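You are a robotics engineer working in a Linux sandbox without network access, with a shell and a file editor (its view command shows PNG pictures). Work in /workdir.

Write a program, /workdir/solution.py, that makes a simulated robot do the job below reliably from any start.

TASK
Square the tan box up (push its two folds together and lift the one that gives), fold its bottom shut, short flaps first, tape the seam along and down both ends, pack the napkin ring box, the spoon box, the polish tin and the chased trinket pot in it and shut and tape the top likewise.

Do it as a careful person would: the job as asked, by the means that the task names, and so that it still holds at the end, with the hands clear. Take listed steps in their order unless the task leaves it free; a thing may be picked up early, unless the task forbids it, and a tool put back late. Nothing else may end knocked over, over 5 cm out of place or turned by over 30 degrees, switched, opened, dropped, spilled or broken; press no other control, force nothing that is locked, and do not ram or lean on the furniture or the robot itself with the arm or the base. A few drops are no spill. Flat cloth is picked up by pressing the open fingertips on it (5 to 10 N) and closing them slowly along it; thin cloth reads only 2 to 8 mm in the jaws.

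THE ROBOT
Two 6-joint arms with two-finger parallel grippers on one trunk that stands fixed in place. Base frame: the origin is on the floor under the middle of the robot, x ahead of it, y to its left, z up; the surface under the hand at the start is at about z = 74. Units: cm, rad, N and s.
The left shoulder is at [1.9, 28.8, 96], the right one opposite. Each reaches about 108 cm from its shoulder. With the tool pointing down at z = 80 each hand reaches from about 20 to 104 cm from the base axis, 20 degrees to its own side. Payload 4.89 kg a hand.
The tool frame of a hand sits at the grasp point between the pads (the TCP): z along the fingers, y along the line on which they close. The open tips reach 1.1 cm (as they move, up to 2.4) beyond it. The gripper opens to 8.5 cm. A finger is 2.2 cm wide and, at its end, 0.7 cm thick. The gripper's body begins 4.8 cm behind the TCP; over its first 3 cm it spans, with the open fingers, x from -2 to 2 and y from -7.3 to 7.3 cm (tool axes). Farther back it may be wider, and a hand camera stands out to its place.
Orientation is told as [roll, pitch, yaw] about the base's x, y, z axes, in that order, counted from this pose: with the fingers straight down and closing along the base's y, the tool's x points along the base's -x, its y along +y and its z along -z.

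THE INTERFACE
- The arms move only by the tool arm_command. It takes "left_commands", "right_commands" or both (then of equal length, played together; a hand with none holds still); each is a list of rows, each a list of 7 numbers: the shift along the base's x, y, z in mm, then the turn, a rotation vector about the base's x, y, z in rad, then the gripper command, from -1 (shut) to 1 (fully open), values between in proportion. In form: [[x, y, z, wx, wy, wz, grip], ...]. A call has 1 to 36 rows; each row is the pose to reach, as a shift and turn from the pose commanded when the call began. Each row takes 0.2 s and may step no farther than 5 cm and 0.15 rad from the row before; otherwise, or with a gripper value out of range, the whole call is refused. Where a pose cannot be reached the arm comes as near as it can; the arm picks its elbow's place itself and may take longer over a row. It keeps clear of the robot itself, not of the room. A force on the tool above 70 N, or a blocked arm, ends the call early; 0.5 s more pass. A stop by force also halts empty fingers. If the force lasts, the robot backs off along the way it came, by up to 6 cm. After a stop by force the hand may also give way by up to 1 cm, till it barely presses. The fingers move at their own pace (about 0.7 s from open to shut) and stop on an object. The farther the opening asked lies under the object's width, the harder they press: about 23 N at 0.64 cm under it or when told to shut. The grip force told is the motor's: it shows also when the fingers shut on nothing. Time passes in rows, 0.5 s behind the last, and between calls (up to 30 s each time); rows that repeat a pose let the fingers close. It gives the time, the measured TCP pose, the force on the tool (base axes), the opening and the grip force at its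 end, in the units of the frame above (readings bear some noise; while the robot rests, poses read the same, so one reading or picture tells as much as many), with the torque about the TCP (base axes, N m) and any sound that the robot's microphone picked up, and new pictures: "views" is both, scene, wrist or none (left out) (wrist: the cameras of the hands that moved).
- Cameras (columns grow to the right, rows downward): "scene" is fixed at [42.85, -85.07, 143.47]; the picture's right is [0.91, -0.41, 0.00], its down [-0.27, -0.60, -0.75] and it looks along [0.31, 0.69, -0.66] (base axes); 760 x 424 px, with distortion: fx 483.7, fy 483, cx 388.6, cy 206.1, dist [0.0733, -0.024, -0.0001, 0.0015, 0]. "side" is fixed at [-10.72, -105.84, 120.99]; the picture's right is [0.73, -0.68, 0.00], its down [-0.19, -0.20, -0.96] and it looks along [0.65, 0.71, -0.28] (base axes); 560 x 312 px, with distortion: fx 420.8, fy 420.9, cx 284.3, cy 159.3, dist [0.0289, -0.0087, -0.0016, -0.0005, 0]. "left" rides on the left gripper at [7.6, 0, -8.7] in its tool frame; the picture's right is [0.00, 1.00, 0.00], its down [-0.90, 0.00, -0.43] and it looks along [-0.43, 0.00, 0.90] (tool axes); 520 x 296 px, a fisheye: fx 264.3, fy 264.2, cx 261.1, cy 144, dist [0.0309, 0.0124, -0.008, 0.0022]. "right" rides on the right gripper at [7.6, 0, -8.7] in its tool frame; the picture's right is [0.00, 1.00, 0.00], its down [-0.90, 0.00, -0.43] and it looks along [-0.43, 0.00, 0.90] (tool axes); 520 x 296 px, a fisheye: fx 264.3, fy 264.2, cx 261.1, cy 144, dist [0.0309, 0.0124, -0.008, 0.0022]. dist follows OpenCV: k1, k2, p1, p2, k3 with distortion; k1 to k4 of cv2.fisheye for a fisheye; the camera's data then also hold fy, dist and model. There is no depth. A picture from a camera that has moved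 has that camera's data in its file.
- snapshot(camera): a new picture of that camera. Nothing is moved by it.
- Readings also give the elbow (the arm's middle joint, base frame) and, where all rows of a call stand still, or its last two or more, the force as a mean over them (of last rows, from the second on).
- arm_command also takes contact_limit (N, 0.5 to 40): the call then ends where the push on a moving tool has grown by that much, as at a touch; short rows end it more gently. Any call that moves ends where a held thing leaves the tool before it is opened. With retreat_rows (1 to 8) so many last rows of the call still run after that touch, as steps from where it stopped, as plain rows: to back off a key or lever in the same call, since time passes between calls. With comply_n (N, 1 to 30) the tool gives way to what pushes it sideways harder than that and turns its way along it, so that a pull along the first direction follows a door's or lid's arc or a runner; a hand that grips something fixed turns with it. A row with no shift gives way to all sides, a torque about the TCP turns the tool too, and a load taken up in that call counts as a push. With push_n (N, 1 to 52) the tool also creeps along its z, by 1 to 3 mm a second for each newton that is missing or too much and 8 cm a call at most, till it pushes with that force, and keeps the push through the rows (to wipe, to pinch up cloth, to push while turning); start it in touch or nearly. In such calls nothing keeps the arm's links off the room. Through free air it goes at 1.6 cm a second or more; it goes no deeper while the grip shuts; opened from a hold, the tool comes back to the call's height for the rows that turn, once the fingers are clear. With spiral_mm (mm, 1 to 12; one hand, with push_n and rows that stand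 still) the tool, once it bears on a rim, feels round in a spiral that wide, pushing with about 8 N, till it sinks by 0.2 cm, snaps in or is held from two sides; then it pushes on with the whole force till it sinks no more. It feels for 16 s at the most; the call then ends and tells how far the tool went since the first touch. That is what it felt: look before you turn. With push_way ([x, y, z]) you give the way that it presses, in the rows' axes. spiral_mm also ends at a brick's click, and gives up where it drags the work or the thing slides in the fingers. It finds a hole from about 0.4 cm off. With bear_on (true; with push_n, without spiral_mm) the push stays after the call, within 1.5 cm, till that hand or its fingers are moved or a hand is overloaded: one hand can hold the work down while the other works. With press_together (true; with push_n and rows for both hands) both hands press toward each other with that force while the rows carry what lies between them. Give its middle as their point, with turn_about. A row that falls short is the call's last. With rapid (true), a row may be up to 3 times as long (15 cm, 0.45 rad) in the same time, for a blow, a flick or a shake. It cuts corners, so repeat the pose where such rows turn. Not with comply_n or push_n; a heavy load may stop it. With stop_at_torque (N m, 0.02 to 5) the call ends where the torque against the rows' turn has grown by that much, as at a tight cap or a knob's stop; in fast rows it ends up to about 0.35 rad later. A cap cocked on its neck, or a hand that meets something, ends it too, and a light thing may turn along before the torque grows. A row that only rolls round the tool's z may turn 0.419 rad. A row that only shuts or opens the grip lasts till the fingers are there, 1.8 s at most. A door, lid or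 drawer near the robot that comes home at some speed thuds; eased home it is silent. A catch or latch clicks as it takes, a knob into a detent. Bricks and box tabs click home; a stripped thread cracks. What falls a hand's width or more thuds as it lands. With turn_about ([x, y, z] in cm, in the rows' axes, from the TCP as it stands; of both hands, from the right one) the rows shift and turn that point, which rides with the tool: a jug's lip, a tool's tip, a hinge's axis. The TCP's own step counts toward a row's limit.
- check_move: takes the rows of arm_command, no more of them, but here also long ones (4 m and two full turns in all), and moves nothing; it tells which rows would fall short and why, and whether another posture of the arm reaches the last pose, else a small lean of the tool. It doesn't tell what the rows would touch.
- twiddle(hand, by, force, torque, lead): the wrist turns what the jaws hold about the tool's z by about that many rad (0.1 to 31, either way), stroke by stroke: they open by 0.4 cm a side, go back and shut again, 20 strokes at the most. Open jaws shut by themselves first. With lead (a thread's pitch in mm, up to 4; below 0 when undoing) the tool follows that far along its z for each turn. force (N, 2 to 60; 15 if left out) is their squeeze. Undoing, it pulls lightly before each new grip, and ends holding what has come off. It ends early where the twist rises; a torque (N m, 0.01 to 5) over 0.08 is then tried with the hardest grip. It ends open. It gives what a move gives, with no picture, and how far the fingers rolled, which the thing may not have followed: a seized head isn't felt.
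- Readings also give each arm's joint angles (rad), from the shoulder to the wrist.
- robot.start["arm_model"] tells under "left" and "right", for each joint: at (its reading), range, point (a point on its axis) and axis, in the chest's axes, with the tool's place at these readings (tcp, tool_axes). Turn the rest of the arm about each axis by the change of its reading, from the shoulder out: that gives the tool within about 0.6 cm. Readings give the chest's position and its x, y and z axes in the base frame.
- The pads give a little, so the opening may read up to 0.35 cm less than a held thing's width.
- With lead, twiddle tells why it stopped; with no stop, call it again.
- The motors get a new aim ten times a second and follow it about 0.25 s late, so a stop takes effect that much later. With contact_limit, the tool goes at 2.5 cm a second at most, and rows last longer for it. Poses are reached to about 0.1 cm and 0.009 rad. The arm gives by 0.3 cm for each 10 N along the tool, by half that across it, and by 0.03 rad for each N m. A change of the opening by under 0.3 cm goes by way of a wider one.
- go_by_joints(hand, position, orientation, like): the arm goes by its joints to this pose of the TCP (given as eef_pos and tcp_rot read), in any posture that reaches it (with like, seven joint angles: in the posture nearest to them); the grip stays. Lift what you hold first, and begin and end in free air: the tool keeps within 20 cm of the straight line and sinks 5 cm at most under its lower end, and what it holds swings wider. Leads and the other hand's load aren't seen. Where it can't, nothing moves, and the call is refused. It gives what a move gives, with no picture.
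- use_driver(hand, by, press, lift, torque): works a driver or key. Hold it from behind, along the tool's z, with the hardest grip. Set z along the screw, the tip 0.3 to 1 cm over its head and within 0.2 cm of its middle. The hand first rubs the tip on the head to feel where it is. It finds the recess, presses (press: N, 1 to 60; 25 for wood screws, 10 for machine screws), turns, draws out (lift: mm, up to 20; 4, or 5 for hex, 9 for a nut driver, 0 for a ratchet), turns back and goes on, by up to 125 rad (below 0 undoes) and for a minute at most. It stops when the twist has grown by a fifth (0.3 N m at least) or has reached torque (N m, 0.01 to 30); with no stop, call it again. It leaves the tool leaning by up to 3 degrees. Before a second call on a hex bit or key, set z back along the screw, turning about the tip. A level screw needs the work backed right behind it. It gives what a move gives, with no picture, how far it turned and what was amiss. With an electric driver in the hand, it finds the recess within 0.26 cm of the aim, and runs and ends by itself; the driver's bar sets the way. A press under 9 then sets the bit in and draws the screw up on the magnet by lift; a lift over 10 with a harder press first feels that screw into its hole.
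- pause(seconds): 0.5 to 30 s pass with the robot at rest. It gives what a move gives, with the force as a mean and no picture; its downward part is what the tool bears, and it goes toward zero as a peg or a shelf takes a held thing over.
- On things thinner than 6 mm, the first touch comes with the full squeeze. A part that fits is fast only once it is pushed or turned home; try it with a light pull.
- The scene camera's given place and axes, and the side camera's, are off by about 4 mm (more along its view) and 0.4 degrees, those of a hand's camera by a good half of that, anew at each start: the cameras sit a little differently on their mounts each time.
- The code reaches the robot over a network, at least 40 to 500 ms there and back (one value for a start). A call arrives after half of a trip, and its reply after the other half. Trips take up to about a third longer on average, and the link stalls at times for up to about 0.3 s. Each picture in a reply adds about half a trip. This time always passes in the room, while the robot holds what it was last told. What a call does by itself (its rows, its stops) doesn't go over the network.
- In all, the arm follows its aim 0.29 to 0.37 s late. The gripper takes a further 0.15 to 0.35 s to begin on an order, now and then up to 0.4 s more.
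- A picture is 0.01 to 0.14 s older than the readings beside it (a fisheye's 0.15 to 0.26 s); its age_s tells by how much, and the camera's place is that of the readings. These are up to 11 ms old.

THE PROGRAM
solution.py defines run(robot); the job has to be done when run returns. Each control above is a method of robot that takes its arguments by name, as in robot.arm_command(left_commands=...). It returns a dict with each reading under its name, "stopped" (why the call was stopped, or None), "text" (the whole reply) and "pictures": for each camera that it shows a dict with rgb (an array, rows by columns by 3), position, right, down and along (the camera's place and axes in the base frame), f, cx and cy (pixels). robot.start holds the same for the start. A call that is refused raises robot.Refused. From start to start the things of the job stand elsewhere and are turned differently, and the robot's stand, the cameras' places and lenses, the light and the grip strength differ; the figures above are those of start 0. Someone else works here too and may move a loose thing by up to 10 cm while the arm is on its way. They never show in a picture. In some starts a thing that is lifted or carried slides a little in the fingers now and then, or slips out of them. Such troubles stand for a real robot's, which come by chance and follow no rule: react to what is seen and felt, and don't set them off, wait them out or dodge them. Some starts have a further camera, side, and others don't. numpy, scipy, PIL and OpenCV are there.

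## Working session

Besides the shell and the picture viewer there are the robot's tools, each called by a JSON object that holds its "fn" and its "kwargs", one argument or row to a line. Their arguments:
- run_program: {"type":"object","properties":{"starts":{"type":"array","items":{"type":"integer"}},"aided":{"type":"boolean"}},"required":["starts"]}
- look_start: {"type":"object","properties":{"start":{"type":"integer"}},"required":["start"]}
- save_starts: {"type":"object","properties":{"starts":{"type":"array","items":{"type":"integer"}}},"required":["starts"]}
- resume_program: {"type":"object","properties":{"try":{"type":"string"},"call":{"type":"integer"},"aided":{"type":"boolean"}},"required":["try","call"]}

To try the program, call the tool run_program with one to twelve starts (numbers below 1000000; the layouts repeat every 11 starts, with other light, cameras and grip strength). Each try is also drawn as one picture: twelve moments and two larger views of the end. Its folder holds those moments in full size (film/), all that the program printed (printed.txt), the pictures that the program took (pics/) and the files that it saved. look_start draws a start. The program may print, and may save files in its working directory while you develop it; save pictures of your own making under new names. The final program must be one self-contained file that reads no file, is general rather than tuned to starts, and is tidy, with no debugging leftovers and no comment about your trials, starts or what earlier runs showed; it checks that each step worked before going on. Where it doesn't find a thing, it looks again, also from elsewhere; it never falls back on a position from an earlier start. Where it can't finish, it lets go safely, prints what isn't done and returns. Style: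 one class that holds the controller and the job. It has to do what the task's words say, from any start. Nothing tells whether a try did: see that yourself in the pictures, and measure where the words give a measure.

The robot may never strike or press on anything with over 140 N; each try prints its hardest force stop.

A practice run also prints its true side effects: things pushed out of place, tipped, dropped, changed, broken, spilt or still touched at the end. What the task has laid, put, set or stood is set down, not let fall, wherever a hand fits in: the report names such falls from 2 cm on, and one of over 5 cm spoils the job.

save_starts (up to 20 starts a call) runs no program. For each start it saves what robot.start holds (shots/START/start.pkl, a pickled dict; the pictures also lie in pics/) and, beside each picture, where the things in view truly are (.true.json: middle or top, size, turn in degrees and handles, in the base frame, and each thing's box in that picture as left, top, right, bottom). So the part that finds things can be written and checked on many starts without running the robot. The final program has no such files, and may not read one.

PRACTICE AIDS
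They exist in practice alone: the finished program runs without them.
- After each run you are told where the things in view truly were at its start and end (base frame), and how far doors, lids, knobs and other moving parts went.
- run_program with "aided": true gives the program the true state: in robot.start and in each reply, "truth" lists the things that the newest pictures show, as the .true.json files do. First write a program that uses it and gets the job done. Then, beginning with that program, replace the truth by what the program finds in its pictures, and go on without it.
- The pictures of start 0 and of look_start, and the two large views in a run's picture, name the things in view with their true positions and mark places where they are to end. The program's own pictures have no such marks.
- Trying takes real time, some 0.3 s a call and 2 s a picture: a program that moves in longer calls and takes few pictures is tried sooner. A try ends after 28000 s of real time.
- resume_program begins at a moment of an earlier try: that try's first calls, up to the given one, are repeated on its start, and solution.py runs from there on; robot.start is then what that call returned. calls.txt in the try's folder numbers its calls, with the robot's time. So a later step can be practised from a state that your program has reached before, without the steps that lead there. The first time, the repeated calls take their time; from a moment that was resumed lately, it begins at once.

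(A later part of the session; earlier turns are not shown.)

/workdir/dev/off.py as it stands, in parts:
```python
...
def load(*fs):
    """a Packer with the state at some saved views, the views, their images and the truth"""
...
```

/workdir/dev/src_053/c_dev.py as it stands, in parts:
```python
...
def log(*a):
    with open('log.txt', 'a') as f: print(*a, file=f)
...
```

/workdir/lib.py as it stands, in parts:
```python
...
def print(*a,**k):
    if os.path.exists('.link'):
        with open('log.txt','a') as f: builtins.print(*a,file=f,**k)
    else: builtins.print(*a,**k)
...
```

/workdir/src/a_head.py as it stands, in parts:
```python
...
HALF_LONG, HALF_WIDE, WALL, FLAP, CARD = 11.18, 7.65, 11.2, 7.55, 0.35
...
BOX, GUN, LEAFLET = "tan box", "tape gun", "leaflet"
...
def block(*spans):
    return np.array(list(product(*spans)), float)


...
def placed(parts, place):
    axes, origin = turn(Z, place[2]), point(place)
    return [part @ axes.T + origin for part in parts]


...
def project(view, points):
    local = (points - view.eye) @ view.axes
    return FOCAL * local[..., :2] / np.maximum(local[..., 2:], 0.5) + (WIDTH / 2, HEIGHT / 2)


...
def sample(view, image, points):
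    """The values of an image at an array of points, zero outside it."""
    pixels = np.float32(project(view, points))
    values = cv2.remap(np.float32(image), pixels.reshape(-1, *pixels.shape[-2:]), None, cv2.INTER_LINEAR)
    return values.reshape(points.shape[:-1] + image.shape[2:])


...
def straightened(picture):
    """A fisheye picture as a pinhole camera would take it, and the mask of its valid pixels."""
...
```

```bash
cd /workdir && sed -n 830,1122p src/b_job.py; cat dev/tails.py dev/tapes.py
```

```text
            pose, *onward = plan()
            if np.linalg.norm(pose.at - planned.at) > 2 or sweep(RIGHT, planned, pose)[1] > 20:
                continue
            self.move({RIGHT: shifted(pose, Z * 4.5)})
            if self.move({RIGHT: pose}, step=0.5, touch=6):
                continue
            self.move({RIGHT: pose._replace(gap=0)}, hold=3)
            self.grip, gap = GUN_GRIP, self.measured(RIGHT).gap
            if onward and gap > 1.7:
                self.right_gun([pose, *onward])
            elif 1.7 < gap < 2.8 and self.see_grip([0.3, 0.2, 0.3, 0]):
                self.held[RIGHT] = GUN
                return
            else:
                self.move({RIGHT: pose}, hold=1)
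        raise RuntimeError("the fingers miss the tape gun")

    def carry_gun(self, goal):
        """Takes the gun to a pose, close above the table, and turns it over well clear of the box."""
        now = self.aim[RIGHT]
        aside = self.upright_gun(point(self.bench - Y * 38))
        ways = [{RIGHT: self.gun_above(now, 5)}]
        for start, end in ((now, aside), (aside, goal)):
            between, angle = sweep(RIGHT, start, end)
            count = int(max(angle / 7.5, np.linalg.norm((end.at - start.at)[:2]) / 3)) + 2
            ways += [{RIGHT: self.gun_above(between(part), 5)} for part in np.linspace(0, 1, count)[1:]]
        self.move(*ways, step=3.5, hold=2)
        self.check_hold()

    def put_gun_back(self):
        if self.aim[RIGHT].at[2] > TABLE + 18:
            height = np.vstack(self.shape[BOX])[:, 2].max() - TABLE + 4
            past = self.upright_gun(point(self.in_box(0, -HALF_LONG - 6)))
            self.move(*({RIGHT: self.gun_above(pose, height)} for pose in (self.aim[RIGHT], past)), step=3.5)
        home = self.gun_home
        poses = [self.gun_pose(point(home, GUN_HEIGHT), turn(Z, home[2] + skew)) for skew in GUN_SKEWS]
        pose = next((pose for pose in poses if reaches(RIGHT, pose)), poses[0])
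        self.carry_gun(pose)
        self.move({RIGHT: shifted(pose, Z * 1.5)}, step=2)
        self.move({RIGHT: pose}, step=0.4, touch=8)
        del self.held[RIGHT]
        self.note(GUN, home)
        self.let_go_of_gun(Z)

    def return_gun(self):
        """Lays the gun back where it was found, and anew if it has slid in the fingers on the way."""
        for _ in range(3):
            if RIGHT not in self.held:
                self.take_gun()
            self.put_gun_back()
            if not self.see_gun(self.look(RIGHT)):
                self.find_gun()
            off = self.place[GUN] - self.gun_home
            if np.hypot(*off[:2]) < 2.5 and cos(off[2]) > cos(15):
                return
        raise RuntimeError("the tape gun is not back in its place")

    def on_seam(self, run, down=0.0):
        """The point that far along the seam from the middle of the box, and that far under it."""
        return point(self.in_box(0, run), self.rim + 0.05 - down)

    def seam_normal(self, slope):
        """The way out of the card under the tape; the slope is -90 on the first end, 0 on top and 90 on the last."""
        return Z * cos(slope) + turn(Z, self.place[BOX][2]) @ Y * sin(slope)

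    def rolling_gun(self, spot, slope, lean, force):
        """The pose that presses the roller on a spot with a force, as the arm and the grip give."""
        normal, lever = self.seam_normal(slope), spot - self.upright_gun(spot, lean).at
        give = GIVE * normal + GUN_TWIST * np.cross(np.cross(lever, normal), lever)
        return self.upright_gun(spot + self.roller_offset + normal * ROLLER_RADIUS - force * give, lean)

    def roller_force(self):
        return np.linalg.norm(self.force(RIGHT) - self.gun_weight)

    def roll_to(self, spot, slope, lean):
        """Rolls the tape on up to a spot, and corrects the roller's offset by the force that is felt there."""
        normal, force = self.seam_normal(slope), {0: 8.5, 90: 6}.get(abs(slope), 5)
        for _ in range(6):
            self.move({RIGHT: self.rolling_gun(spot, slope, lean, force)}, step=0.6, hold=2)
            self.check_hold()
            felt = self.roller_force()
            if felt > 2:
                break
            self.roller_offset -= normal * 0.25
        if not 2 < felt < 24:
            raise RuntimeError("the roller does not run on the box")
        error = (self.aim[RIGHT].at - self.rolling_gun(spot, slope, lean, felt).at) @ normal
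        self.roller_offset += normal * np.clip(0.7 * error, 0 if slope % 90 else -0.3, 0.4)

    def begin_strip(self):
        """Brings the gun to the box, and rolls the tape up the first end and over a third of the seam."""
        self.carry_gun(self.upright_gun(self.on_seam(-HALF_LONG - 4, FIRST_TAIL)))
        self.move({RIGHT: self.upright_gun(self.on_seam(-HALF_LONG - 2, FIRST_TAIL))}, step=2, hold=3)
        self.gun_weight, self.roller_offset = self.force(RIGHT), np.zeros(3)
        if not self.see_grip([0.4, 0.2, 0, 3]) or self.gun_weight[2] > -2:
            raise RuntimeError("the tape gun has slid in the fingers")
        for down in (FIRST_TAIL, FIRST_TAIL, 3, 0.6):
            self.roll_to(self.on_seam(-HALF_LONG, down), -90, 0)
        for run, slope in ((0.15, -65), (0.35, -40), (0.65, -20), (1.2, 0)):
            self.roll_to(self.on_seam(run - HALF_LONG), slope, 0)
        for run, lean in ((-8.5, 3), (-6, 8), (-3, 15)):
            self.roll_to(self.on_seam(run), 0, lean)

    def finish_strip(self):
        """Rolls the tape over the rest of the seam and down the last end, and tilts the gun until its blade cuts."""
        for run in (-3, 0, 3.5, 7, 10.3):
            self.roll_to(self.on_seam(run), 0, 15 + (run + 3) * 3.2)
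        edge = [(self.on_seam(HALF_LONG + 0.5 * sin(slope), 0.3 * sin(slope)), slope, 60 + slope / 18, force)
                for slope, force in ((20, 4), (40, 2), (60, 1), (80, 1))]
        edge.append((self.on_seam(HALF_LONG + 0.4, 1.2), 90, 65, 1))
        self.move(*({RIGHT: self.rolling_gun(*station)} for station in edge), step=0.4)
        for down in (1.7, 3.3, LAST_TAIL):
            self.roll_to(self.on_seam(HALF_LONG, down), 90, 65)
        self.heard = ""
        for lean in (55, 46, 40, 36, 32, 28):
            self.roll_to(self.on_seam(HALF_LONG, LAST_TAIL), 90, lean)
            if self.heard.rfind("snap") > self.heard.rfind("rip") or self.roller_force() > 14:
                break
        self.move({RIGHT: shifted(self.aim[RIGHT], self.seam_normal(90) * 2.5)},
                  {RIGHT: self.upright_gun(self.on_seam(HALF_LONG + 2.5, -3), 10)}, step=1.5)

    def lay_tape(self):
        """Lays one strip while the left hand holds the flaps shut: astride the seam at first, then beside it."""
        place = self.place[BOX]
        across, along, _ = turn(Z, place[2]).T
        astride = touching(facing(place[2] - 90, 45), 6.5, self.on_seam(7))
        beside = touching(facing(place[2] - 156, 50), 0, self.on_seam(0) + across * 5.8)
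        self.travel({LEFT: shifted(astride, Z * 7)})
        self.move({LEFT: astride}, step=0.8)
        self.press({LEFT: astride}, 25)
        self.take_gun()
        self.bear([LEFT], 25)
        self.begin_strip()
        self.follow([shifted(astride, Z * 0.2, OPEN), shifted(astride, Z * 5, OPEN)], step=1)
        self.follow([shifted(beside, Z * 5 + along * 3), shifted(beside, Z)])
        self.press({LEFT: beside}, 25)
        self.finish_strip()
        self.bottom_shut = True
        self.note(BOX, [*place[:3], 0, 90, 90, 90, 90])
        self.follow([shifted(beside, Z * 3)], step=1)

    def check_tape(self):
        """Looks at the seam and at both ends of the box."""
        place = self.place[BOX]
        way = {LEFT: lookout(point(self.in_box(0, 30), 42), place[2] - 90, 16),
               RIGHT: lookout(point(self.in_box(-19, -27), 42), place[2] + 55, 18)}
        self.travel(way, hold=2)
        views = self.look(*way)
        tails = [block([0], [side * (HALF_LONG + CARD / 2)], self.rim - np.arange(0.5, 4, 0.5)) for side in (1, -1)]
        seam = block([0], np.arange(-10, 11), [self.rim + CARD / 2])
        seen = [[sample(view, view.colours["orange"], line) for line in placed([seam, tail], place)]
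                for view, tail in zip(views, tails)]
        if np.maximum(seen[0][0], seen[1][0]).mean() < 0.85 or min(tail.mean() for _, tail in seen) < 0.6:
            raise RuntimeError("the tape does not cover the seam and both ends")

    def tape(self):
        self.set_box(TAPING_PLACE)
        self.lay_tape()
        self.attempt(self.return_gun)
        self.find_box()
        self.check_tape()

    # Packing

    def in_box(self, across, along, yaw=0.0):
        """The place at an offset from the middle of the box."""
        place = self.place[BOX]
        return np.array([*placed([X * across + Y * along], place)[0][:2], place[2] + yaw])

    def berth(self, name):
        """An item's place in the box, moved along if another lies in its way, and the hand's poses that lead there.

        The hand is nearly as wide as the box, so it leans to set an item down beside a wall.
        """
        across, own, yaw = BERTH[name]
        rim, solids = skin(item_parts(name), 2.0), self.obstacles(name, self.place[BOX])
        lean = turn(turn(Z, self.place[BOX][2]) @ Y, -15 if across > 0 else 21)
        choices = []
        for along in own + np.array([0, 0.7, -0.7, 1.4, -1.4, 2.1, -2.1, 3, -3]):
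            place = self.in_box(across, along, yaw)
            upright = self.grip_pose(name, place, 0, PACKING_PITCH[name], 0)
            edge = point(self.in_box(across - np.sign(across) * SIZE[name][1] / 2, along), FLOOR)
            leaning = Pose(edge + lean @ (upright.at - edge), lean @ upright.axes, 0)
            choices.append((place, self.approach(place, leaning)))
        for place, path in choices:
            if clearance(self.standing([rim], place)[0], solids) > -0.2 and has_room(LEFT, path, solids, -0.2):
                return place, path
        return choices[0]

    def pack(self, name):
        """Carries an item in over the box's end and sets it down. One that fell in is taken out and packed anew."""
        for _ in range(3):
            if self.pick(name, True):
                break
            self.park(name)
        else:
            raise RuntimeError(f"there is no room to take the {name}")
        place, (entry, *path, pose) = self.berth(name)
        gate = shifted(entry, point(self.in_box(0, HALF_LONG + 9)) - point(entry.at))
        self.move(self.lifted({LEFT: self.aim[LEFT]}), {LEFT: gate}, {LEFT: entry}, step=3.5, hold=1)
        self.check_hold()
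        self.settle(LEFT)
        if self.follow(path, step=0.5, spin=3, touch=10) and self.aim[LEFT].at[2] > pose.at[2] + 4.5:
            raise RuntimeError(f"the {name} does not go into the box")
        self.set_down(pose)
        self.note(name, place)
        self.withdraw(place)
        self.find_item(name)
        if not self.inside(self.place[name]):
            raise RuntimeError(f"the {name} is not in the box")
        self.packed.append(name)
        self.find_box()

    # The job

    def steps(self):
        closing = [("fold the short flaps of the {}", self.fold_short_flaps),
                   ("fold the long flaps of the {}", self.fold_long_flaps),
                   ("tape the {}", self.tape)]
        return [("find the things", self.survey),
                ("make room", self.clear_bench),
                ("open the carton", self.open_carton),
                ("square the carton up", self.square_carton),
                ("stand it bottom up", partial(self.tip_box, HIGH_RIM)),
                *((text.format("bottom"), step) for text, step in closing),
                ("lay the box on its side", partial(self.tip_box, None)),
                ("stand it top up", partial(self.tip_box, LOW_RIM)),
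                *((f"pack the {name}", partial(self.pack, name)) for name in BERTH),
                *((text.format("top"), step) for text, step in closing)]

    def back_off(self):
        """Takes the hands off the work, puts down what they hold and takes them up and out of the way."""
        self.settle(*SIDE)
        self.check_hold()
        if RIGHT in self.held:
            self.put_gun_back()
        for hand in SIDE:
            pose = self.aim[hand]
            if pose.at[2] < self.ceiling():
                away = Z if self.inside(pose.at) else -pose.axes[:, 2]
                self.move({hand: within_reach(hand, shifted(pose, away * 4))}, step=1)
        if LEFT in self.held:
            self.put_aside()
        self.travel(overviews(LEFT, RIGHT)[0], step=2.5)

    def take_stock(self):
        """Finds the box again, and whatever has slipped out of the fingers."""
        if self.bench is None:
            return
        if self.rim or self.place[BOX][3] > FLAT:
            self.find_box()
        for name in sorted(self.lost):
            if name == GUN:
                self.find_gun()
            else:
                self.find_item(name)

    def attempt(self, step):
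        for tries in range(5):
            try:
                if tries:
                    self.back_off()
                    self.take_stock()
                return step()
            except (RuntimeError, self.robot.Refused) as trouble:
                self.troubles += 1
                if tries == 4 or self.troubles > 12:
                    raise
                print(f"Trying again, because {trouble}.")

    def give_up(self):
        """Lets go safely, as far as the arms can."""
        for _ in range(3):
            try:
                return self.back_off()
            except (RuntimeError, self.robot.Refused) as trouble:
                print(f"While letting go: {trouble}.")

    def run(self):
        steps = self.steps()
        while steps:
            try:
                self.attempt(steps[0][1])
            except (RuntimeError, self.robot.Refused) as trouble:
                self.give_up()
                print(f"Stopped, because {trouble}. Not done: {', '.join(text for text, _ in steps)}.")
                return
            steps.pop(0)
        print("The box is packed, and taped at the bottom and the top.")


def run(robot):
    Packer(robot).run()
from off import *
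import re
for d in sorted(glob.glob('/workdir/runs/'+sys.argv[1]+'*')):
    ns=[int(l.split()[0]) for l in open(d+'/log.txt') if 'check_tape' in l]; out=[]
    for n in ns:
        j,V,I,T=load(f'{d[14:]}/v{n+1:03d}',f'{d[14:]}/v{n+2:03d}')
        for v,side in zip(V,(1,-1)):
            z=np.arange(0.5,11,.1); o=sample(v,v.colours['orange'],placed([block([0],[side*(HALF_LONG+CARD/2)],j.rim+CARD/2-z)],j.place[BOX])[0])
            out.append(z[np.argmax(o<.5)] if (o<.5).any() else 11)
    print(d[-2:],np.round(out,1))
import sys,glob,pickle,cv2,numpy as np
rows=[]
for pat in sys.argv[1:]:
  for d in sorted(glob.glob(f'/workdir/runs/{pat}*')):
    ims=[]
    for f in sorted(glob.glob(d+'/v*.pkl')):
        p=pickle.load(open(f,'rb'))
        if 'check_tape' in p['where']:
            h=f.split('_')[-1][:-4]; im=np.uint8(p['r']['pictures'][h]['rgb'])[...,::-1]
            im=cv2.resize(im[20:260,110:410],(400,320),interpolation=cv2.INTER_CUBIC); cv2.putText(im,d[-10:]+f[-14:-4],(3,14),0,.5,(255,255,255),1); ims.append(im)
    ims=(ims+[np.zeros((320,400,3),np.uint8)]*4)[:4]; rows.append(np.hstack(ims))
cv2.imwrite('/tmp/t.png',np.vstack(rows))
```

```bash
cd /workdir && cat > dev/t71.py <<'E'
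from off import *
d='/workdir/runs/057_start71'
n=[int(l.split()[0]) for l in open(d+'/log.txt') if 'check_tape' in l][0]
j,V,I,T=load(f'{d[14:]}/v{n+1:03d}',f'{d[14:]}/v{n+2:03d}')
v=V[1]; z=np.arange(0.5,8,.25)
print(np.round(sample(v,v.colours['orange'],placed([block([0],[-(HALF_LONG+CARD/2)],j.rim+CARD/2-z)],j.place[BOX])[0]),2))
E
python3 dev/t71.py; grep -n "fold_" runs/057_start76/log.txt | tail -32 | cut -c1-200; grep "SEE tan" runs/057_start76/log.txt | cut -c1-150; cat runs/057_start76/printed.txt | tail -20
```

```text
[0.43 0.01 0.02 0.53 1.   1.   1.   1.   1.   1.   1.   1.   1.   1.   1.   1.   1.   1.   1.   1.   1.   1.   1.   1.   1.   1.   1.   0.82 0.3  0.  ]
325:313 [790] fold_short_flaps/fold_flaps l [74.2  0.8 90.5] F[-1  2  3] g0.0 r [ 74.2 -15.2  90.3] F[ 1 -3  3] g0.0
326:314 [791] fold_short_flaps/fold_flaps l [74.2 -0.1 88.4] F[0 2 4] g0.0 r [ 74.2 -14.3  88.2] F[-3 -2  3] g0.0
327:316 [802] fold_short_flaps/fold_flaps l [74.2  0.6 84.7] F[  2 -12   7] g0.0 r [ 74.2 -15.2  84.4] F[0 6 7] g0.0
328:317 [805] fold_short_flaps/fold_flaps l [74.1  2.1 98.2] F[-1  0 -1] g0.0 r [ 74.1 -16.5  97.8] F[ 0  0 -1] g0.0
329:318 [808] fold_short_flaps/find_box/travel l [ 61.2  11.  117.6] F[-1  0  0] g8.5 r [ 61.4 -25.8 117.6] F[-1  0  0] g8.5
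332:321 [812] fold_long_flaps/set_box/carry_box/travel l [74.3 12.6 89.4] F[ 1 -1 -1] g6.0 r [ 73.6 -27.1  90. ] F[0 1 0] g6.0
333:322 [813] fold_long_flaps/set_box/carry_box l [74.2  7.8 82.7] F[1 1 0] g6.0 r [ 73.5 -22.1  82.7] F[0 0 0] g6.0
334:323 [816] fold_long_flaps/set_box/carry_box l [74.3  6.  82.7] F[-2  7  1] g6.1 r [ 73.6 -20.4  82.4] F[ 1 -6  1] g6.1
335:324 [818] fold_long_flaps/set_box/carry_box l [74.3  6.  82.7] F[-2 11  1] g6.1 r [ 73.6 -20.4  82.4] F[  0 -10   1] g6.1
336:325 [821] fold_long_flaps/set_box/carry_box l [63.2 -2.8 83.3] F[-12   9  -2] g6.1 r [ 83.6 -19.5  83.2] F[12 -9 -3] g6.1
337:326 [823] fold_long_flaps/set_box/carry_box l [63.3 -3.  82.7] F[-13  10   1] g6.1 r [ 83.7 -19.6  82.5] F[ 12 -10   0] g6.1
338:327 [824] fold_long_flaps/set_box/carry_box l [62.5 -2.1 82.7] F[0 0 0] g6.1 r [ 84.6 -20.2  82.2] F[0 1 0] g6.0
339:328 [826] fold_long_flaps/set_box/carry_box l [58.8  0.8 87.5] F[0 0 0] g6.1 r [ 88.  -22.9  87.2] F[ 0  1 -1] g6.0
340:329 [831] fold_long_flaps/set_box/find_box/travel l [ 60.8   7.4 117.4] F[0 0 0] g8.5 r [ 60.6 -29.1 117.6] F[-1  0  0] g8.5
342:332 [834] fold_long_flaps/fold/fold_flaps/travel l [82.3  0.8 97. ] F[ 1 -1  1] g0.0 r [ 65.5 -23.5  96.8] F[0 0 0] g0.0
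343:333 [836] fold_long_flaps/fold/fold_flaps l [81.6 -0.3 91.9] F[ 0 -1 -1] g0.0 r [ 66.  -22.4  91.8] F[ 0 -1  0] g0.0
344:334 [841] fold_long_flaps/fold/fold_flaps l [77.6 -5.  92.7] F[ 2  4 -1] g0.0 r [ 70.  -17.5  92.5] F[-4 -3  1] g0.0 stopped in row 21 (right hand): the force on the tool changed by as much as was
345:335 [843] fold_long_flaps/fold/fold_flaps l [80.5 -1.7 98. ] F[0 1 1] g0.0 r [ 66.8 -21.1  97.8] F[0 0 0] g0.0
346:336 [846] fold_long_flaps/find_box/travel l [ 61.    6.8 117.8] F[-1  1  0] g8.5 r [ 61.1 -29.6 117.4] F[-1  0  0] g8.5
348:339 [850] fold_long_flaps/pin_short_flaps/travel l [76.7 -7.1 88.4] F[0 0 0] g8.5
349:340 [852] fold_long_flaps/pin_short_flaps l [76.9 -7.1 85.4] F[1 0 2] g8.5
350:341 [855] fold_long_flaps/fold/fold_flaps/travel r [ 65.4 -22.9  96.9] F[ 0  0 -1] g0.0
351:342 [856] fold_long_flaps/fold/fold_flaps r [ 66.1 -22.   91.9] F[0 0 0] g0.0
352:343 [863] fold_long_flaps/fold/fold_flaps r [ 71.8 -14.7  90.8] F[-1 -2  7] g0.0
353:344 [864] fold_long_flaps/fold/fold_flaps r [ 72.5 -13.9  88.8] F[0 2 9] g0.0
354:345 [868] fold_long_flaps/fold/fold_flaps/travel l [82.2  1.2 96.6] F[0 0 1] g0.0
355:346 [870] fold_long_flaps/fold/fold_flaps l [81.6  0.4 91.6] F[0 0 0] g0.0
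356:347 [876] fold_long_flaps/fold/fold_flaps l [76.2 -6.5 90.4] F[2 6 5] g0.0
357:348 [877] fold_long_flaps/fold/fold_flaps l [75.8 -7.3 88.3] F[1 3 5] g0.0
358:350 [888] fold_long_flaps/fold/fold_flaps l [75.7 -7.4 88.1] F[0 3 5] g0.0 r [ 72.4 -13.9  88.4] F[ 1 -2  7] g0.0
359:351 [891] fold_long_flaps/fold/fold_flaps l [77.1 -5.6 98. ] F[ 0 -1  0] g0.0 r [ 70.9 -15.9  98. ] F[0 0 0] g0.0
360:352 [894] fold_long_flaps/find_box/travel l [ 61.    8.  117.1] F[0 1 0] g8.5 r [ 60.8 -28.9 117.6] F[ 0 -1  0] g8.5
   SEE tan box [79.06 -6.12 15.87  2.  ] c=0.96 
   SEE tan box [79.08 -6.15 15.83  2.  ] c=0.96 
   SEE tan box [73.98 -6.97  1.99  2.  ] c=0.95 
   SEE tan box [74.27 -7.36  2.31 31.33] c=0.97 
   SEE tan box [74.3  -7.19  2.45 90.37] c=0.97 
   SEE tan box [73.41 -7.03 -0.48 -0.61  1.4   4.6   2.87  0.04] c=0.95 
   SEE tan box [73.54 -7.91 -0.45 -0.45 88.   88.    4.12 -2.01] c=0.95 
   SEE tan box [ 73.37 -11.02  50.91   0.65  88.    88.     0.02   0.56] c=0.95 
   SEE tan box [ 73.65 -11.23  47.82   0.9   88.    88.    52.86  56.79] c=0.97 
   SEE tan box [ 73.88 -11.1   48.3    0.    90.    90.    90.    90.  ] c=0.96 
   SEE tan box [73.61 -7.32 -0.05  0.   90.   90.   90.   90.  ] c=0.97 
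   SEE tan box [73.73 -7.12  0.05 90.  ] c=0.96 
   SEE tan box [73.9  -7.26 -0.55  0.    2.84  3.74  1.92  2.93] c=0.95 
   SEE tan box [73.91 -7.22 -0.33  0.    3.08  4.23  2.21  2.07] c=0.96 
   SEE tan box [74.07 -7.25  0.2   0.    3.08  3.74  2.42  1.79] c=0.95 
   SEE tan box [74.11 -7.22 -0.1   0.    3.29  1.01  2.28  2.33] c=0.95 
   SEE tan box [74.08 -7.23 -0.14  0.    3.15  0.88  2.26  2.3 ] c=0.96 
   SEE tan box [74.13 -7.22 -0.21  0.    3.13  0.9   2.28  1.1 ] c=0.96 
   SEE tan box [74.13 -7.27  0.03  0.    4.85  1.2   2.54  0.82] c=0.95 
   SEE tan box [74.13 -7.24  0.16  0.    2.57  4.26  2.59  1.45] c=0.95 
   SEE tan box [74.05 -7.3   0.14  0.   88.   88.    2.09 -0.27] c=0.94 
   SEE tan box [ 73.69 -11.34  51.57   0.    88.    88.     1.64   0.47] c=0.93 
   SEE tan box [ 74.18 -10.67  52.14   0.    88.    88.    13.56   3.61] c=0.94 
   SEE tan box [ 74.54 -10.21  52.87   0.    88.    88.    56.13  53.29] c=0.93 
   SEE tan box [ 74.66 -10.16  53.45   0.    90.    90.    90.    90.  ] c=0.95 
Trying again, because the polish tin slipped out of the fingers.
Trying again, because the napkin ring box slipped out of the fingers.
Trying again, because the napkin ring box slipped out of the fingers.
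The box is packed, and taped at the bottom and the top.
```

```bash
cd /workdir && grep -h "SEE tan" runs/057_*/log.txt | sed 's/.*c=\([0-9.]*\).*/\1/' | sort -n | uniq -c | head -8; ls runs/057_start76 | head -20; cat dev/build.py
```

```text
      4 0.86
      1 0.87
      3 0.89
      2 0.90
      7 0.91
     15 0.92
     29 0.93
     39 0.94
calls.txt
film
film.png
log.txt
pics
printed.txt
solution.py
state0.pkl
state1.pkl
state10.pkl
state11.pkl
state12.pkl
state13.pkl
state14.pkl
state15.pkl
state16.pkl
state2.pkl
state3.pkl
state4.pkl
state5.pkl
"""build.py [final] | [stop] | [stop run step]"""
import sys,pickle,glob
a=sys.argv[1:]; s=open('/workdir/src/a_head.py').read()+open('/workdir/src/b_job.py').read()
if a[:1]!=['final']:
    stop=int(a[0]) if a else 99; st=None; first=0
    if len(a)>1:
        first=int(a[2]); st=glob.glob(f'/workdir/runs/{a[1]}*/state{first}.pkl')[0]; print('resume',st,'call',pickle.load(open(st,'rb'))[0])
    s+=open('/workdir/src/c_dev.py').read()+f'STOP,FIRST,STATE={stop},{first},{st!r}\nLOST,CALL={(a[3],int(a[4])) if a[3:] else (None,0)}\n'
open('/workdir/solution.py','w').write(s)
```

```bash
cd /workdir && cat >> dev/t71.py <<'E'
import pickle
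p=pickle.load(open(glob.glob(f'{d}/v{n+2:03d}*')[0],'rb'))
rgb,_=straightened(p['r']['pictures']['right'])
pts=project(v,placed([block([0],[-(HALF_LONG+CARD/2)],j.rim+CARD/2-z)],j.place[BOX])[0])
c=pts.mean(0).astype(int); x0,y0=c[0]-60,c[1]-50
im=cv2.resize(np.uint8(np.clip(rgb,0,255))[y0:y0+100,x0:x0+120,::-1],None,fx=6,fy=6,interpolation=cv2.INTER_CUBIC)
im2=im.copy()
for q in pts: cv2.circle(im2,tuple(np.int32((q-(x0,y0)+.5)*6)),2,(255,0,0),-1)
cv2.imwrite('/tmp/t71.png',np.hstack([im,im2])); print(j.place[BOX])
E
python3 dev/t71.py; grep -n "SEE tan" runs/057_start71/log.txt | sed -n 8,14p
```

```text
[0.43 0.01 0.02 0.53 1.   1.   1.   1.   1.   1.   1.   1.   1.   1.   1.   1.   1.   1.   1.   1.   1.   1.   1.   1.   1.   1.   1.   0.82 0.3  0.  ]
[ 73.27 -10.69  54.03   0.    90.    90.    90.    90.  ]
111:   SEE tan box [73.02 -7.53 -2.02 -2.62 88.   88.    1.42 -0.83] c=0.93 
121:   SEE tan box [ 72.97 -10.98  53.16  -1.41  88.    88.     1.81  -1.97] c=0.94 
129:   SEE tan box [ 73.19 -10.57  53.44  -0.98  88.    88.    53.03  52.15] c=0.95 
185:   SEE tan box [ 73.27 -10.69  54.03   0.    90.    90.    90.    90.  ] c=0.96 
196:   SEE tan box [73.09 -7.26  0.72  0.   90.   90.   90.   90.  ] c=0.95 
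205:   SEE tan box [72.68 -7.14  0.96 90.  ] c=0.96 
215:   SEE tan box [72.87 -6.99 -0.7   0.    3.71  0.39  2.04 -1.72] c=0.96 
```

View /tmp/t71.png

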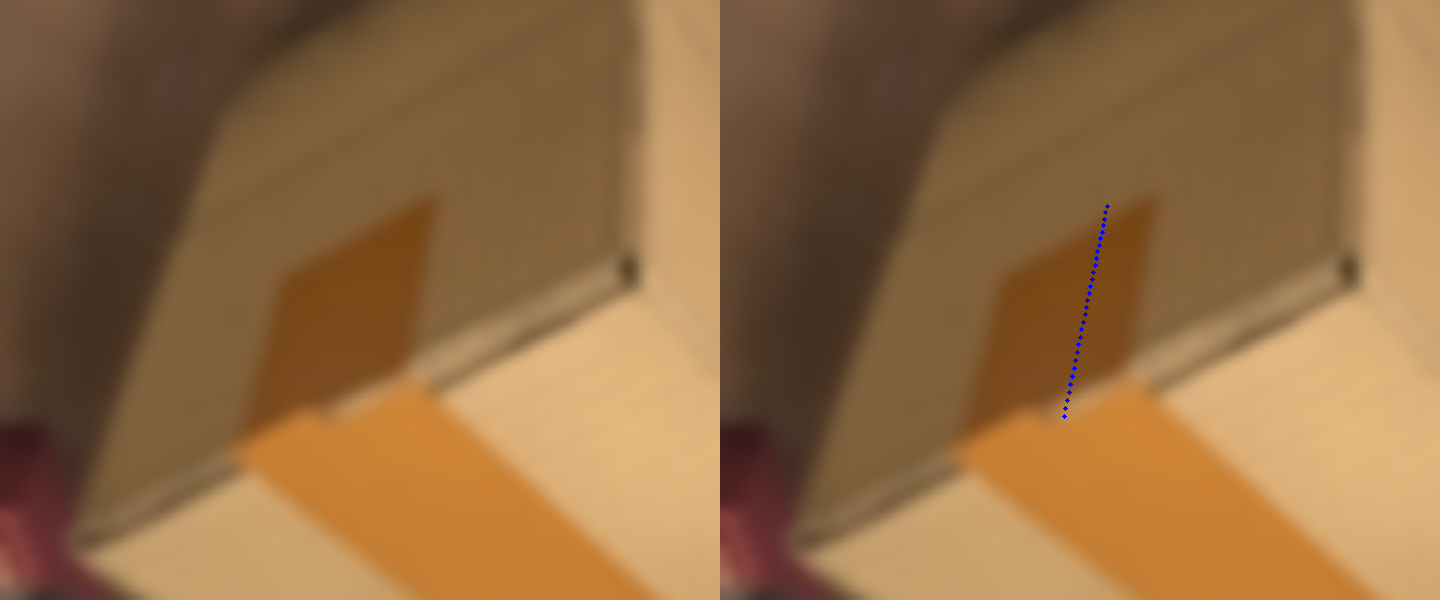

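```bash
cd /workdir && cp -r src dev/src_057 && sed -i 's/self.rim - np.arange(0.5, 4, 0.5))/self.rim - np.arange(1, 5, 0.5))/' src/b_job.py && grep -n "np.arange(1, 5, 0.5)" src/b_job.py && python3 dev/build.py final && python3 -m py_compile solution.py && awk 'length>120' solution.py | wc -l && grep -n -i "open(\|pickle\|truth\|debug\|todo\|print(" solution.py; (python3 -m pyflakes solution.py 2>&1 | head); wc -l solution.py; tail -5 solution.py; md5sum solution.py
cat > dev/chk.py <<'E'
from off import *
for d in sorted(glob.glob('/workdir/runs/05[37]*')):
    ns=[int(l.split()[0]) for l in open(d+'/log.txt') if 'check_tape' in l]; out=[]
    for n in ns:
        j,V,I,T=load(f'{d[14:]}/v{n+1:03d}',f'{d[14:]}/v{n+2:03d}')
        for v,side in zip(V,(1,-1)):
            out.append(sample(v,v.colours['orange'],placed([block([0],[side*(HALF_LONG+CARD/2)],j.rim-np.arange(1,5,.5))],j.place[BOX])[0]).mean())
    print(d[-2:],np.round(out,2))
E
python3 dev/chk.py
```

```text
978:        tails = [block([0], [side * (HALF_LONG + CARD / 2)], self.rim - np.arange(1, 5, 0.5)) for side in (1, -1)]
0
1564:                print(f"Trying again, because {trouble}.")
1572:                print(f"While letting go: {trouble}.")
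1581:                print(f"Stopped, because {trouble}. Not done: {', '.join(text for text, _ in steps)}.")
1584:        print("The box is packed, and taped at the bottom and the top.")
python3.13: No module named pyflakes
1588 solution.py
        print("The box is packed, and taped at the bottom and the top.")


def run(robot):
    Packer(robot).run()
ccdf7efff9ef72f2477003a46c31f04e  solution.py
56 [1. 1. 1. 1.]
57 [1.   0.79 1.   0.97]
58 [1. 1. 1. 1.]
59 [1. 1. 1. 1.]
60 [1. 1. 1. 1.]
61 [1. 1. 1. 1.]
62 [1. 1. 1. 1.]
63 [1. 1. 1. 1.]
64 [1. 1. 1. 1.]
65 [1. 1. 1. 1.]
66 [1. 1. 1. 1.]
67 [1. 1. 1. 1.]
68 [1.  0.9 1.  1. ]
69 [1. 1. 1. 1.]
70 [1. 1. 1. 1.]
71 [1.   0.92 1.   1.  ]
72 [1. 1. 1. 1.]
73 [1. 1. 1. 1.]
74 [1.   0.99 1.   1.  ]
75 [1. 1. 1. 1.]
76 [1. 1. 1. 1.]
77 [1. 1. 1. 1.]
```

{"fn": "run_program", "kwargs": {
  "starts": [78,79,80,81,82,83,84,85,86,87,88],
  "aided": false
}}

```text
start 78: the program ran to its end; ended at 965 s after 372 calls; force stops 0; side effects: none; picture: runs/058_start78/film.png
truly, at the start (base frame, cm): tan box middle [83.5, -14.6, 74.2], turned -118.0 degrees; napkin ring box middle [99.3, 14.8, 76.2], turned -109.0 degrees; tan box inside top [79.1, -12.3, 81.8], turned -118.0 degrees; spoon box middle [87.9, 10.0, 75.3], turned 91.0 degrees; polish tin middle [73.2, 10.1, 75.5], turned -179.0 degrees; chased trinket pot middle [69.4, 23.0, 75.9], turned -63.0 degrees; tan box back bottom flap middle [68.2, -23.4, 75.1], turned to 0.0 degrees (shut 90.0, open 0.0); tan box right bottom flap middle [66.8, -26.7, 74.4], turned to -0.0 degrees (shut 90.0, open 0.0); tan box back wall middle [76.4, -27.8, 75.1], turned to 178.0 degrees (shut 90.0, open 0.0); tan box right wall middle [74.8, -31.0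, 74.4], turned to 2.0 degrees (shut 90.0, open 0.0); tan box front bottom flap middle [75.2, -10.2, 74.2], turned to 0.0 degrees (shut 90.0, open 0.0); tan box left bottom flap middle [77.2, -7.3, 74.8], turned to 0.0 degrees (shut 90.0, open 0.0)
truly, at the end (base frame, cm): tan box middle [78.4, -5.1, 79.7], turned -36.0 degrees; napkin ring box middle [71.3, -13.7, 76.9], turned -37.0 degrees; tan box inside top [73.8, -11.3, 74.8], turned -36.0 degrees; spoon box middle [77.0, -9.7, 76.0], turned 139.0 degrees; polish tin middle [69.4, -4.7, 76.2], turned -34.0 degrees; chased trinket pot middle [78.0, -18.2, 76.6], turned -97.0 degrees; tan box left top flap middle [67.7, -6.9, 84.9], turned to 90.0 degrees (shut 90.0, open 0.0); tan box right top flap middle [79.7, -15.4, 84.9], turned to 90.0 degrees (shut 90.0, open 0.0); tan box left wall middle [64.6, -4.5, 79.7], turned to 91.6 degrees (shut 90.0, open 0.0); tan box back top flap middle [71.2, -14.1, 85.3], turned to 90.2 degrees (shut 90.0, open 0.0); tan box front top flap middle [76.1, -8.2, 85.3], turned to 90.3 degrees (shut 90.0, open 0.0); tan box right wall middle [82.7, -17.8, 79.7], turned to 91.6 degrees (shut 90.0, open 0.0); tan box back wall middle [68.9, -17.2, 79.7], turned to 88.4 degrees (shut 90.0, open 0.0); tan box left bottom flap middle [67.7, -6.9, 74.5], turned to 89.7 degrees (shut 90.0, open 0.0); tan box right bottom flap middle [79.7, -15.4, 74.5], turned to 89.7 degrees (shut 90.0, open 0.0); tan box back bottom flap middle [71.2, -14.1, 74.2], turned to 90.0 degrees (shut 90.0, open 0.0)
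truly, parts that move: tan box back bottom flap turns from 90 (shut) to 0 (open) degrees: 0 at the start, 0 to 90.5 on the way, 90 at the end; tan box right bottom flap turns from 90 (shut) to 0 (open) degrees: -0 at the start, -0 to 157.1 on the way, 89.7 at the end; tan box back wall turns from 90 (shut) to 0 (open) degrees: 178 at the start, 45 to 178 on the way, 88.4 at the end; tan box right wall turns from 90 (shut) to 0 (open) degrees: 2 at the start, 2 to 135 on the way, 91.6 at the end; tan box front bottom flap turns from 90 (shut) to 0 (open) degrees: 0 at the start, -0.1 to 90.5 on the way, 90 at the end; tan box left bottom flap turns from 90 (shut) to 0 (open) degrees: 0 at the start, 0 to 157 on the way, 89.7 at the end; tan box left wall turns from 90 (shut) to 0 (open) degrees: 2 at the start, 2 to 135 on the way, 91.6 at the end; tan box left top flap turns from 90 (shut) to 0 (open) degrees: 0 at the start, 0 to 147.3 on the way, 90 at the end
Trying again, because the spoon box slipped out of the fingers.
The box is packed, and taped at the bottom and the top.

start 79: the program ran to its end; ended at 913 s after 367 calls; force stops 0; side effects: none; picture: runs/058_start79/film.png
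truly, at the start (base frame, cm): tan box middle [76.2, -15.9, 74.2], turned -63.0 degrees; napkin ring box middle [97.4, 17.2, 76.2], turned -14.0 degrees; tan box inside top [71.8, -18.2, 81.8], turned -63.0 degrees; spoon box middle [77.5, 10.2, 75.3], turned 76.0 degrees; polish tin middle [80.0, 22.8, 75.5], turned -150.0 degrees; chased trinket pot middle [64.7, 12.9, 75.9], turned 100.0 degrees; tan box front bottom flap middle [67.9, -20.2, 74.2], turned to 0.0 degrees (shut 90.0, open 0.0); tan box left bottom flap middle [66.6, -16.9, 74.8], turned to 0.0 degrees (shut 90.0, open 0.0); tan box back bottom flap middle [74.8, -33.5, 75.1], turned to 0.0 degrees (shut 90.0, open 0.0); tan box right bottom flap middle [76.8, -36.5, 74.4], turned to -0.0 degrees (shut 90.0, open 0.0); tan box left wall middle [74.6, -12.8, 74.8], turned to 2.0 degrees (shut 90.0, open 0.0); tan box back wall middle [83.1, -29.2, 75.1], turned to 178.0 degrees (shut 90.0, open 0.0); tan box left top flap middle [82.6, -8.7, 74.8], turned to 0.0 degrees (shut 90.0, open 0.0); blue tape gun middle [83.6, -48.0, 76.9], turned 3.0 degrees; tan box front top flap middle [84.6, -11.6, 74.2], turned to 0.0 degrees (shut 90.0, open 0.0); tan box back top flap middle [91.5, -24.9, 75.1], turned to 0.0 degrees (shut 90.0, open 0.0)
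truly, at the end (base frame, cm): tan box middle [77.8, -5.0, 79.7], turned -39.0 degrees; napkin ring box middle [70.8, -13.5, 76.9], turned -39.0 degrees; tan box inside top [73.0, -11.0, 74.8], turned -39.0 degrees; spoon box middle [77.2, -10.1, 76.0], turned -42.0 degrees; polish tin middle [68.9, -4.8, 76.2], turned -10.0 degrees; chased trinket pot middle [77.3, -18.2, 76.6], turned 76.0 degrees; tan box left top flap middle [67.4, -6.5, 84.9], turned to 90.1 degrees (shut 90.0, open 0.0); tan box right top flap middle [78.8, -15.8, 84.9], turned to 90.0 degrees (shut 90.0, open 0.0); tan box left wall middle [64.4, -4.2, 79.7], turned to 88.4 degrees (shut 90.0, open 0.0); tan box front top flap middle [75.4, -8.0, 85.3], turned to 90.3 degrees (shut 90.0, open 0.0); tan box back top flap middle [70.9, -14.3, 85.3], turned to 90.2 degrees (shut 90.0, open 0.0); tan box right wall middle [81.9, -18.1, 79.7], turned to 88.4 degrees (shut 90.0, open 0.0); tan box back wall middle [68.5, -17.3, 79.7], turned to 91.6 degrees (shut 90.0, open 0.0); blue tape gun middle [83.2, -48.5, 76.9], turned 3.0 degrees; tan box left bottom flap middle [67.4, -6.5, 74.5], turned to 89.7 degrees (shut 90.0, open 0.0); tan box right bottom flap middle [78.8, -15.8, 74.5], turned to 89.7 degrees (shut 90.0, open 0.0)
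truly, parts that move: tan box front bottom flap turns from 90 (shut) to 0 (open) degrees: 0 at the start, -0.1 to 90.4 on the way, 90 at the end; tan box left bottom flap turns from 90 (shut) to 0 (open) degrees: 0 at the start, 0 to 152 on the way, 89.7 at the end; tan box back bottom flap turns from 90 (shut) to 0 (open) degrees: 0 at the start, 0 to 90.6 on the way, 90 at the end; tan box right bottom flap turns from 90 (shut) to 0 (open) degrees: -0 at the start, -0 to 161.8 on the way, 89.7 at the end; tan box left wall turns from 90 (shut) to 0 (open) degrees: 2 at the start, 2 to 135 on the way, 88.4 at the end; tan box back wall turns from 90 (shut) to 0 (open) degrees: 178 at the start, 45 to 178 on the way, 91.6 at the end; tan box left top flap turns from 90 (shut) to 0 (open) degrees: 0 at the start, 0 to 149.7 on the way, 90.1 at the end; tan box front top flap turns from 90 (shut) to 0 (open) degrees: 0 at the start, -0.5 to 90.3 on the way, 90.3 at the end
The box is packed, and taped at the bottom and the top.

start 80: the program ran to its end; ended at 910 s after 348 calls; force stops 0; side effects: none; picture: runs/058_start80/film.png
truly, at the start (base frame, cm): tan box middle [87.5, -9.2, 74.2], turned -122.0 degrees; napkin ring box middle [81.2, 19.5, 76.2], turned 54.0 degrees; tan box inside top [83.3, -6.5, 81.8], turned -122.0 degrees; spoon box middle [91.8, 17.1, 75.3], turned -88.0 degrees; polish tin middle [68.7, 10.0, 75.5], turned -118.0 degrees; chased trinket pot middle [68.4, 20.8, 75.9], turned -155.0 degrees; tan box right bottom flap middle [70.0, -20.0, 74.4], turned to -0.0 degrees (shut 90.0, open 0.0); tan box back bottom flap middle [71.6, -16.9, 75.1], turned to 0.0 degrees (shut 90.0, open 0.0); tan box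 right wall middle [77.6, -24.8, 74.4], turned to 2.0 degrees (shut 90.0, open 0.0); tan box back wall middle [79.5, -21.9, 75.1], turned to 178.0 degrees (shut 90.0, open 0.0); tan box right top flap middle [85.2, -29.6, 74.4], turned to -0.0 degrees (shut 90.0, open 0.0); tan box back top flap middle [87.4, -26.9, 75.1], turned to 0.0 degrees (shut 90.0, open 0.0); tan box front bottom flap middle [79.5, -4.2, 74.2], turned to 0.0 degrees (shut 90.0, open 0.0); tan box left bottom flap middle [81.7, -1.4, 74.8], turned to 0.0 degrees (shut 90.0, open 0.0); tan box left wall middle [89.4, -6.2, 74.8], turned to 2.0 degrees (shut 90.0, open 0.0)
truly, at the end (base frame, cm): tan box middle [78.7, -5.2, 79.7], turned -39.0 degrees; napkin ring box middle [71.0, -14.0, 76.9], turned 141.0 degrees; tan box inside top [73.8, -11.1, 74.8], turned -39.0 degrees; spoon box middle [77.4, -9.8, 76.0], turned -42.0 degrees; polish tin middle [70.0, -4.6, 76.2], turned 24.0 degrees; chased trinket pot middle [78.2, -18.4, 76.6], turned 164.0 degrees; tan box left top flap middle [68.3, -6.5, 84.9], turned to 90.4 degrees (shut 90.0, open 0.0); tan box right top flap middle [79.6, -16.0, 84.9], turned to 90.2 degrees (shut 90.0, open 0.0); tan box left wall middle [65.3, -4.2, 79.7], turned to 88.7 degrees (shut 90.0, open 0.0); tan box front top flap middle [76.3, -8.1, 85.3], turned to 90.3 degrees (shut 90.0, open 0.0); tan box back top flap middle [71.7, -14.4, 85.3], turned to 90.2 degrees (shut 90.0, open 0.0); tan box right wall middle [82.6, -18.3, 79.7], turned to 88.7 degrees (shut 90.0, open 0.0); tan box back wall middle [69.3, -17.3, 79.7], turned to 91.3 degrees (shut 90.0, open 0.0); tan box left bottom flap middle [68.3, -6.5, 74.5], turned to 89.7 degrees (shut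 90.0, open 0.0); blue tape gun middle [88.9, -49.8, 76.9], turned 36.0 degrees; tan box right bottom flap middle [79.6, -16.0, 74.5], turned to 89.7 degrees (shut 90.0, open 0.0)
truly, parts that move: tan box right bottom flap turns from 90 (shut) to 0 (open) degrees: -0 at the start, -0 to 158.1 on the way, 89.7 at the end; tan box back bottom flap turns from 90 (shut) to 0 (open) degrees: 0 at the start, 0 to 90.5 on the way, 90 at the end; tan box right wall turns from 90 (shut) to 0 (open) degrees: 2 at the start, 2 to 135 on the way, 88.7 at the end; tan box back wall turns from 90 (shut) to 0 (open) degrees: 178 at the start, 45 to 178 on the way, 91.3 at the end; tan box right top flap turns from 90 (shut) to 0 (open) degrees: -0 at the start, -0 to 146.3 on the way, 90.2 at the end; tan box back top flap turns from 90 (shut) to 0 (open) degrees: 0 at the start, 0 to 90.4 on the way, 90.2 at the end; tan box front bottom flap turns from 90 (shut) to 0 (open) degrees: 0 at the start, -0.1 to 90.5 on the way, 90 at the end; tan box left bottom flap turns from 90 (shut) to 0 (open) degrees: 0 at the start, 0 to 157 on the way, 89.7 at the end
The box is packed, and taped at the bottom and the top.

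start 81: the program ran to its end; ended at 1083 s after 379 calls; force stops 0; side effects: none; picture: runs/058_start81/film.png
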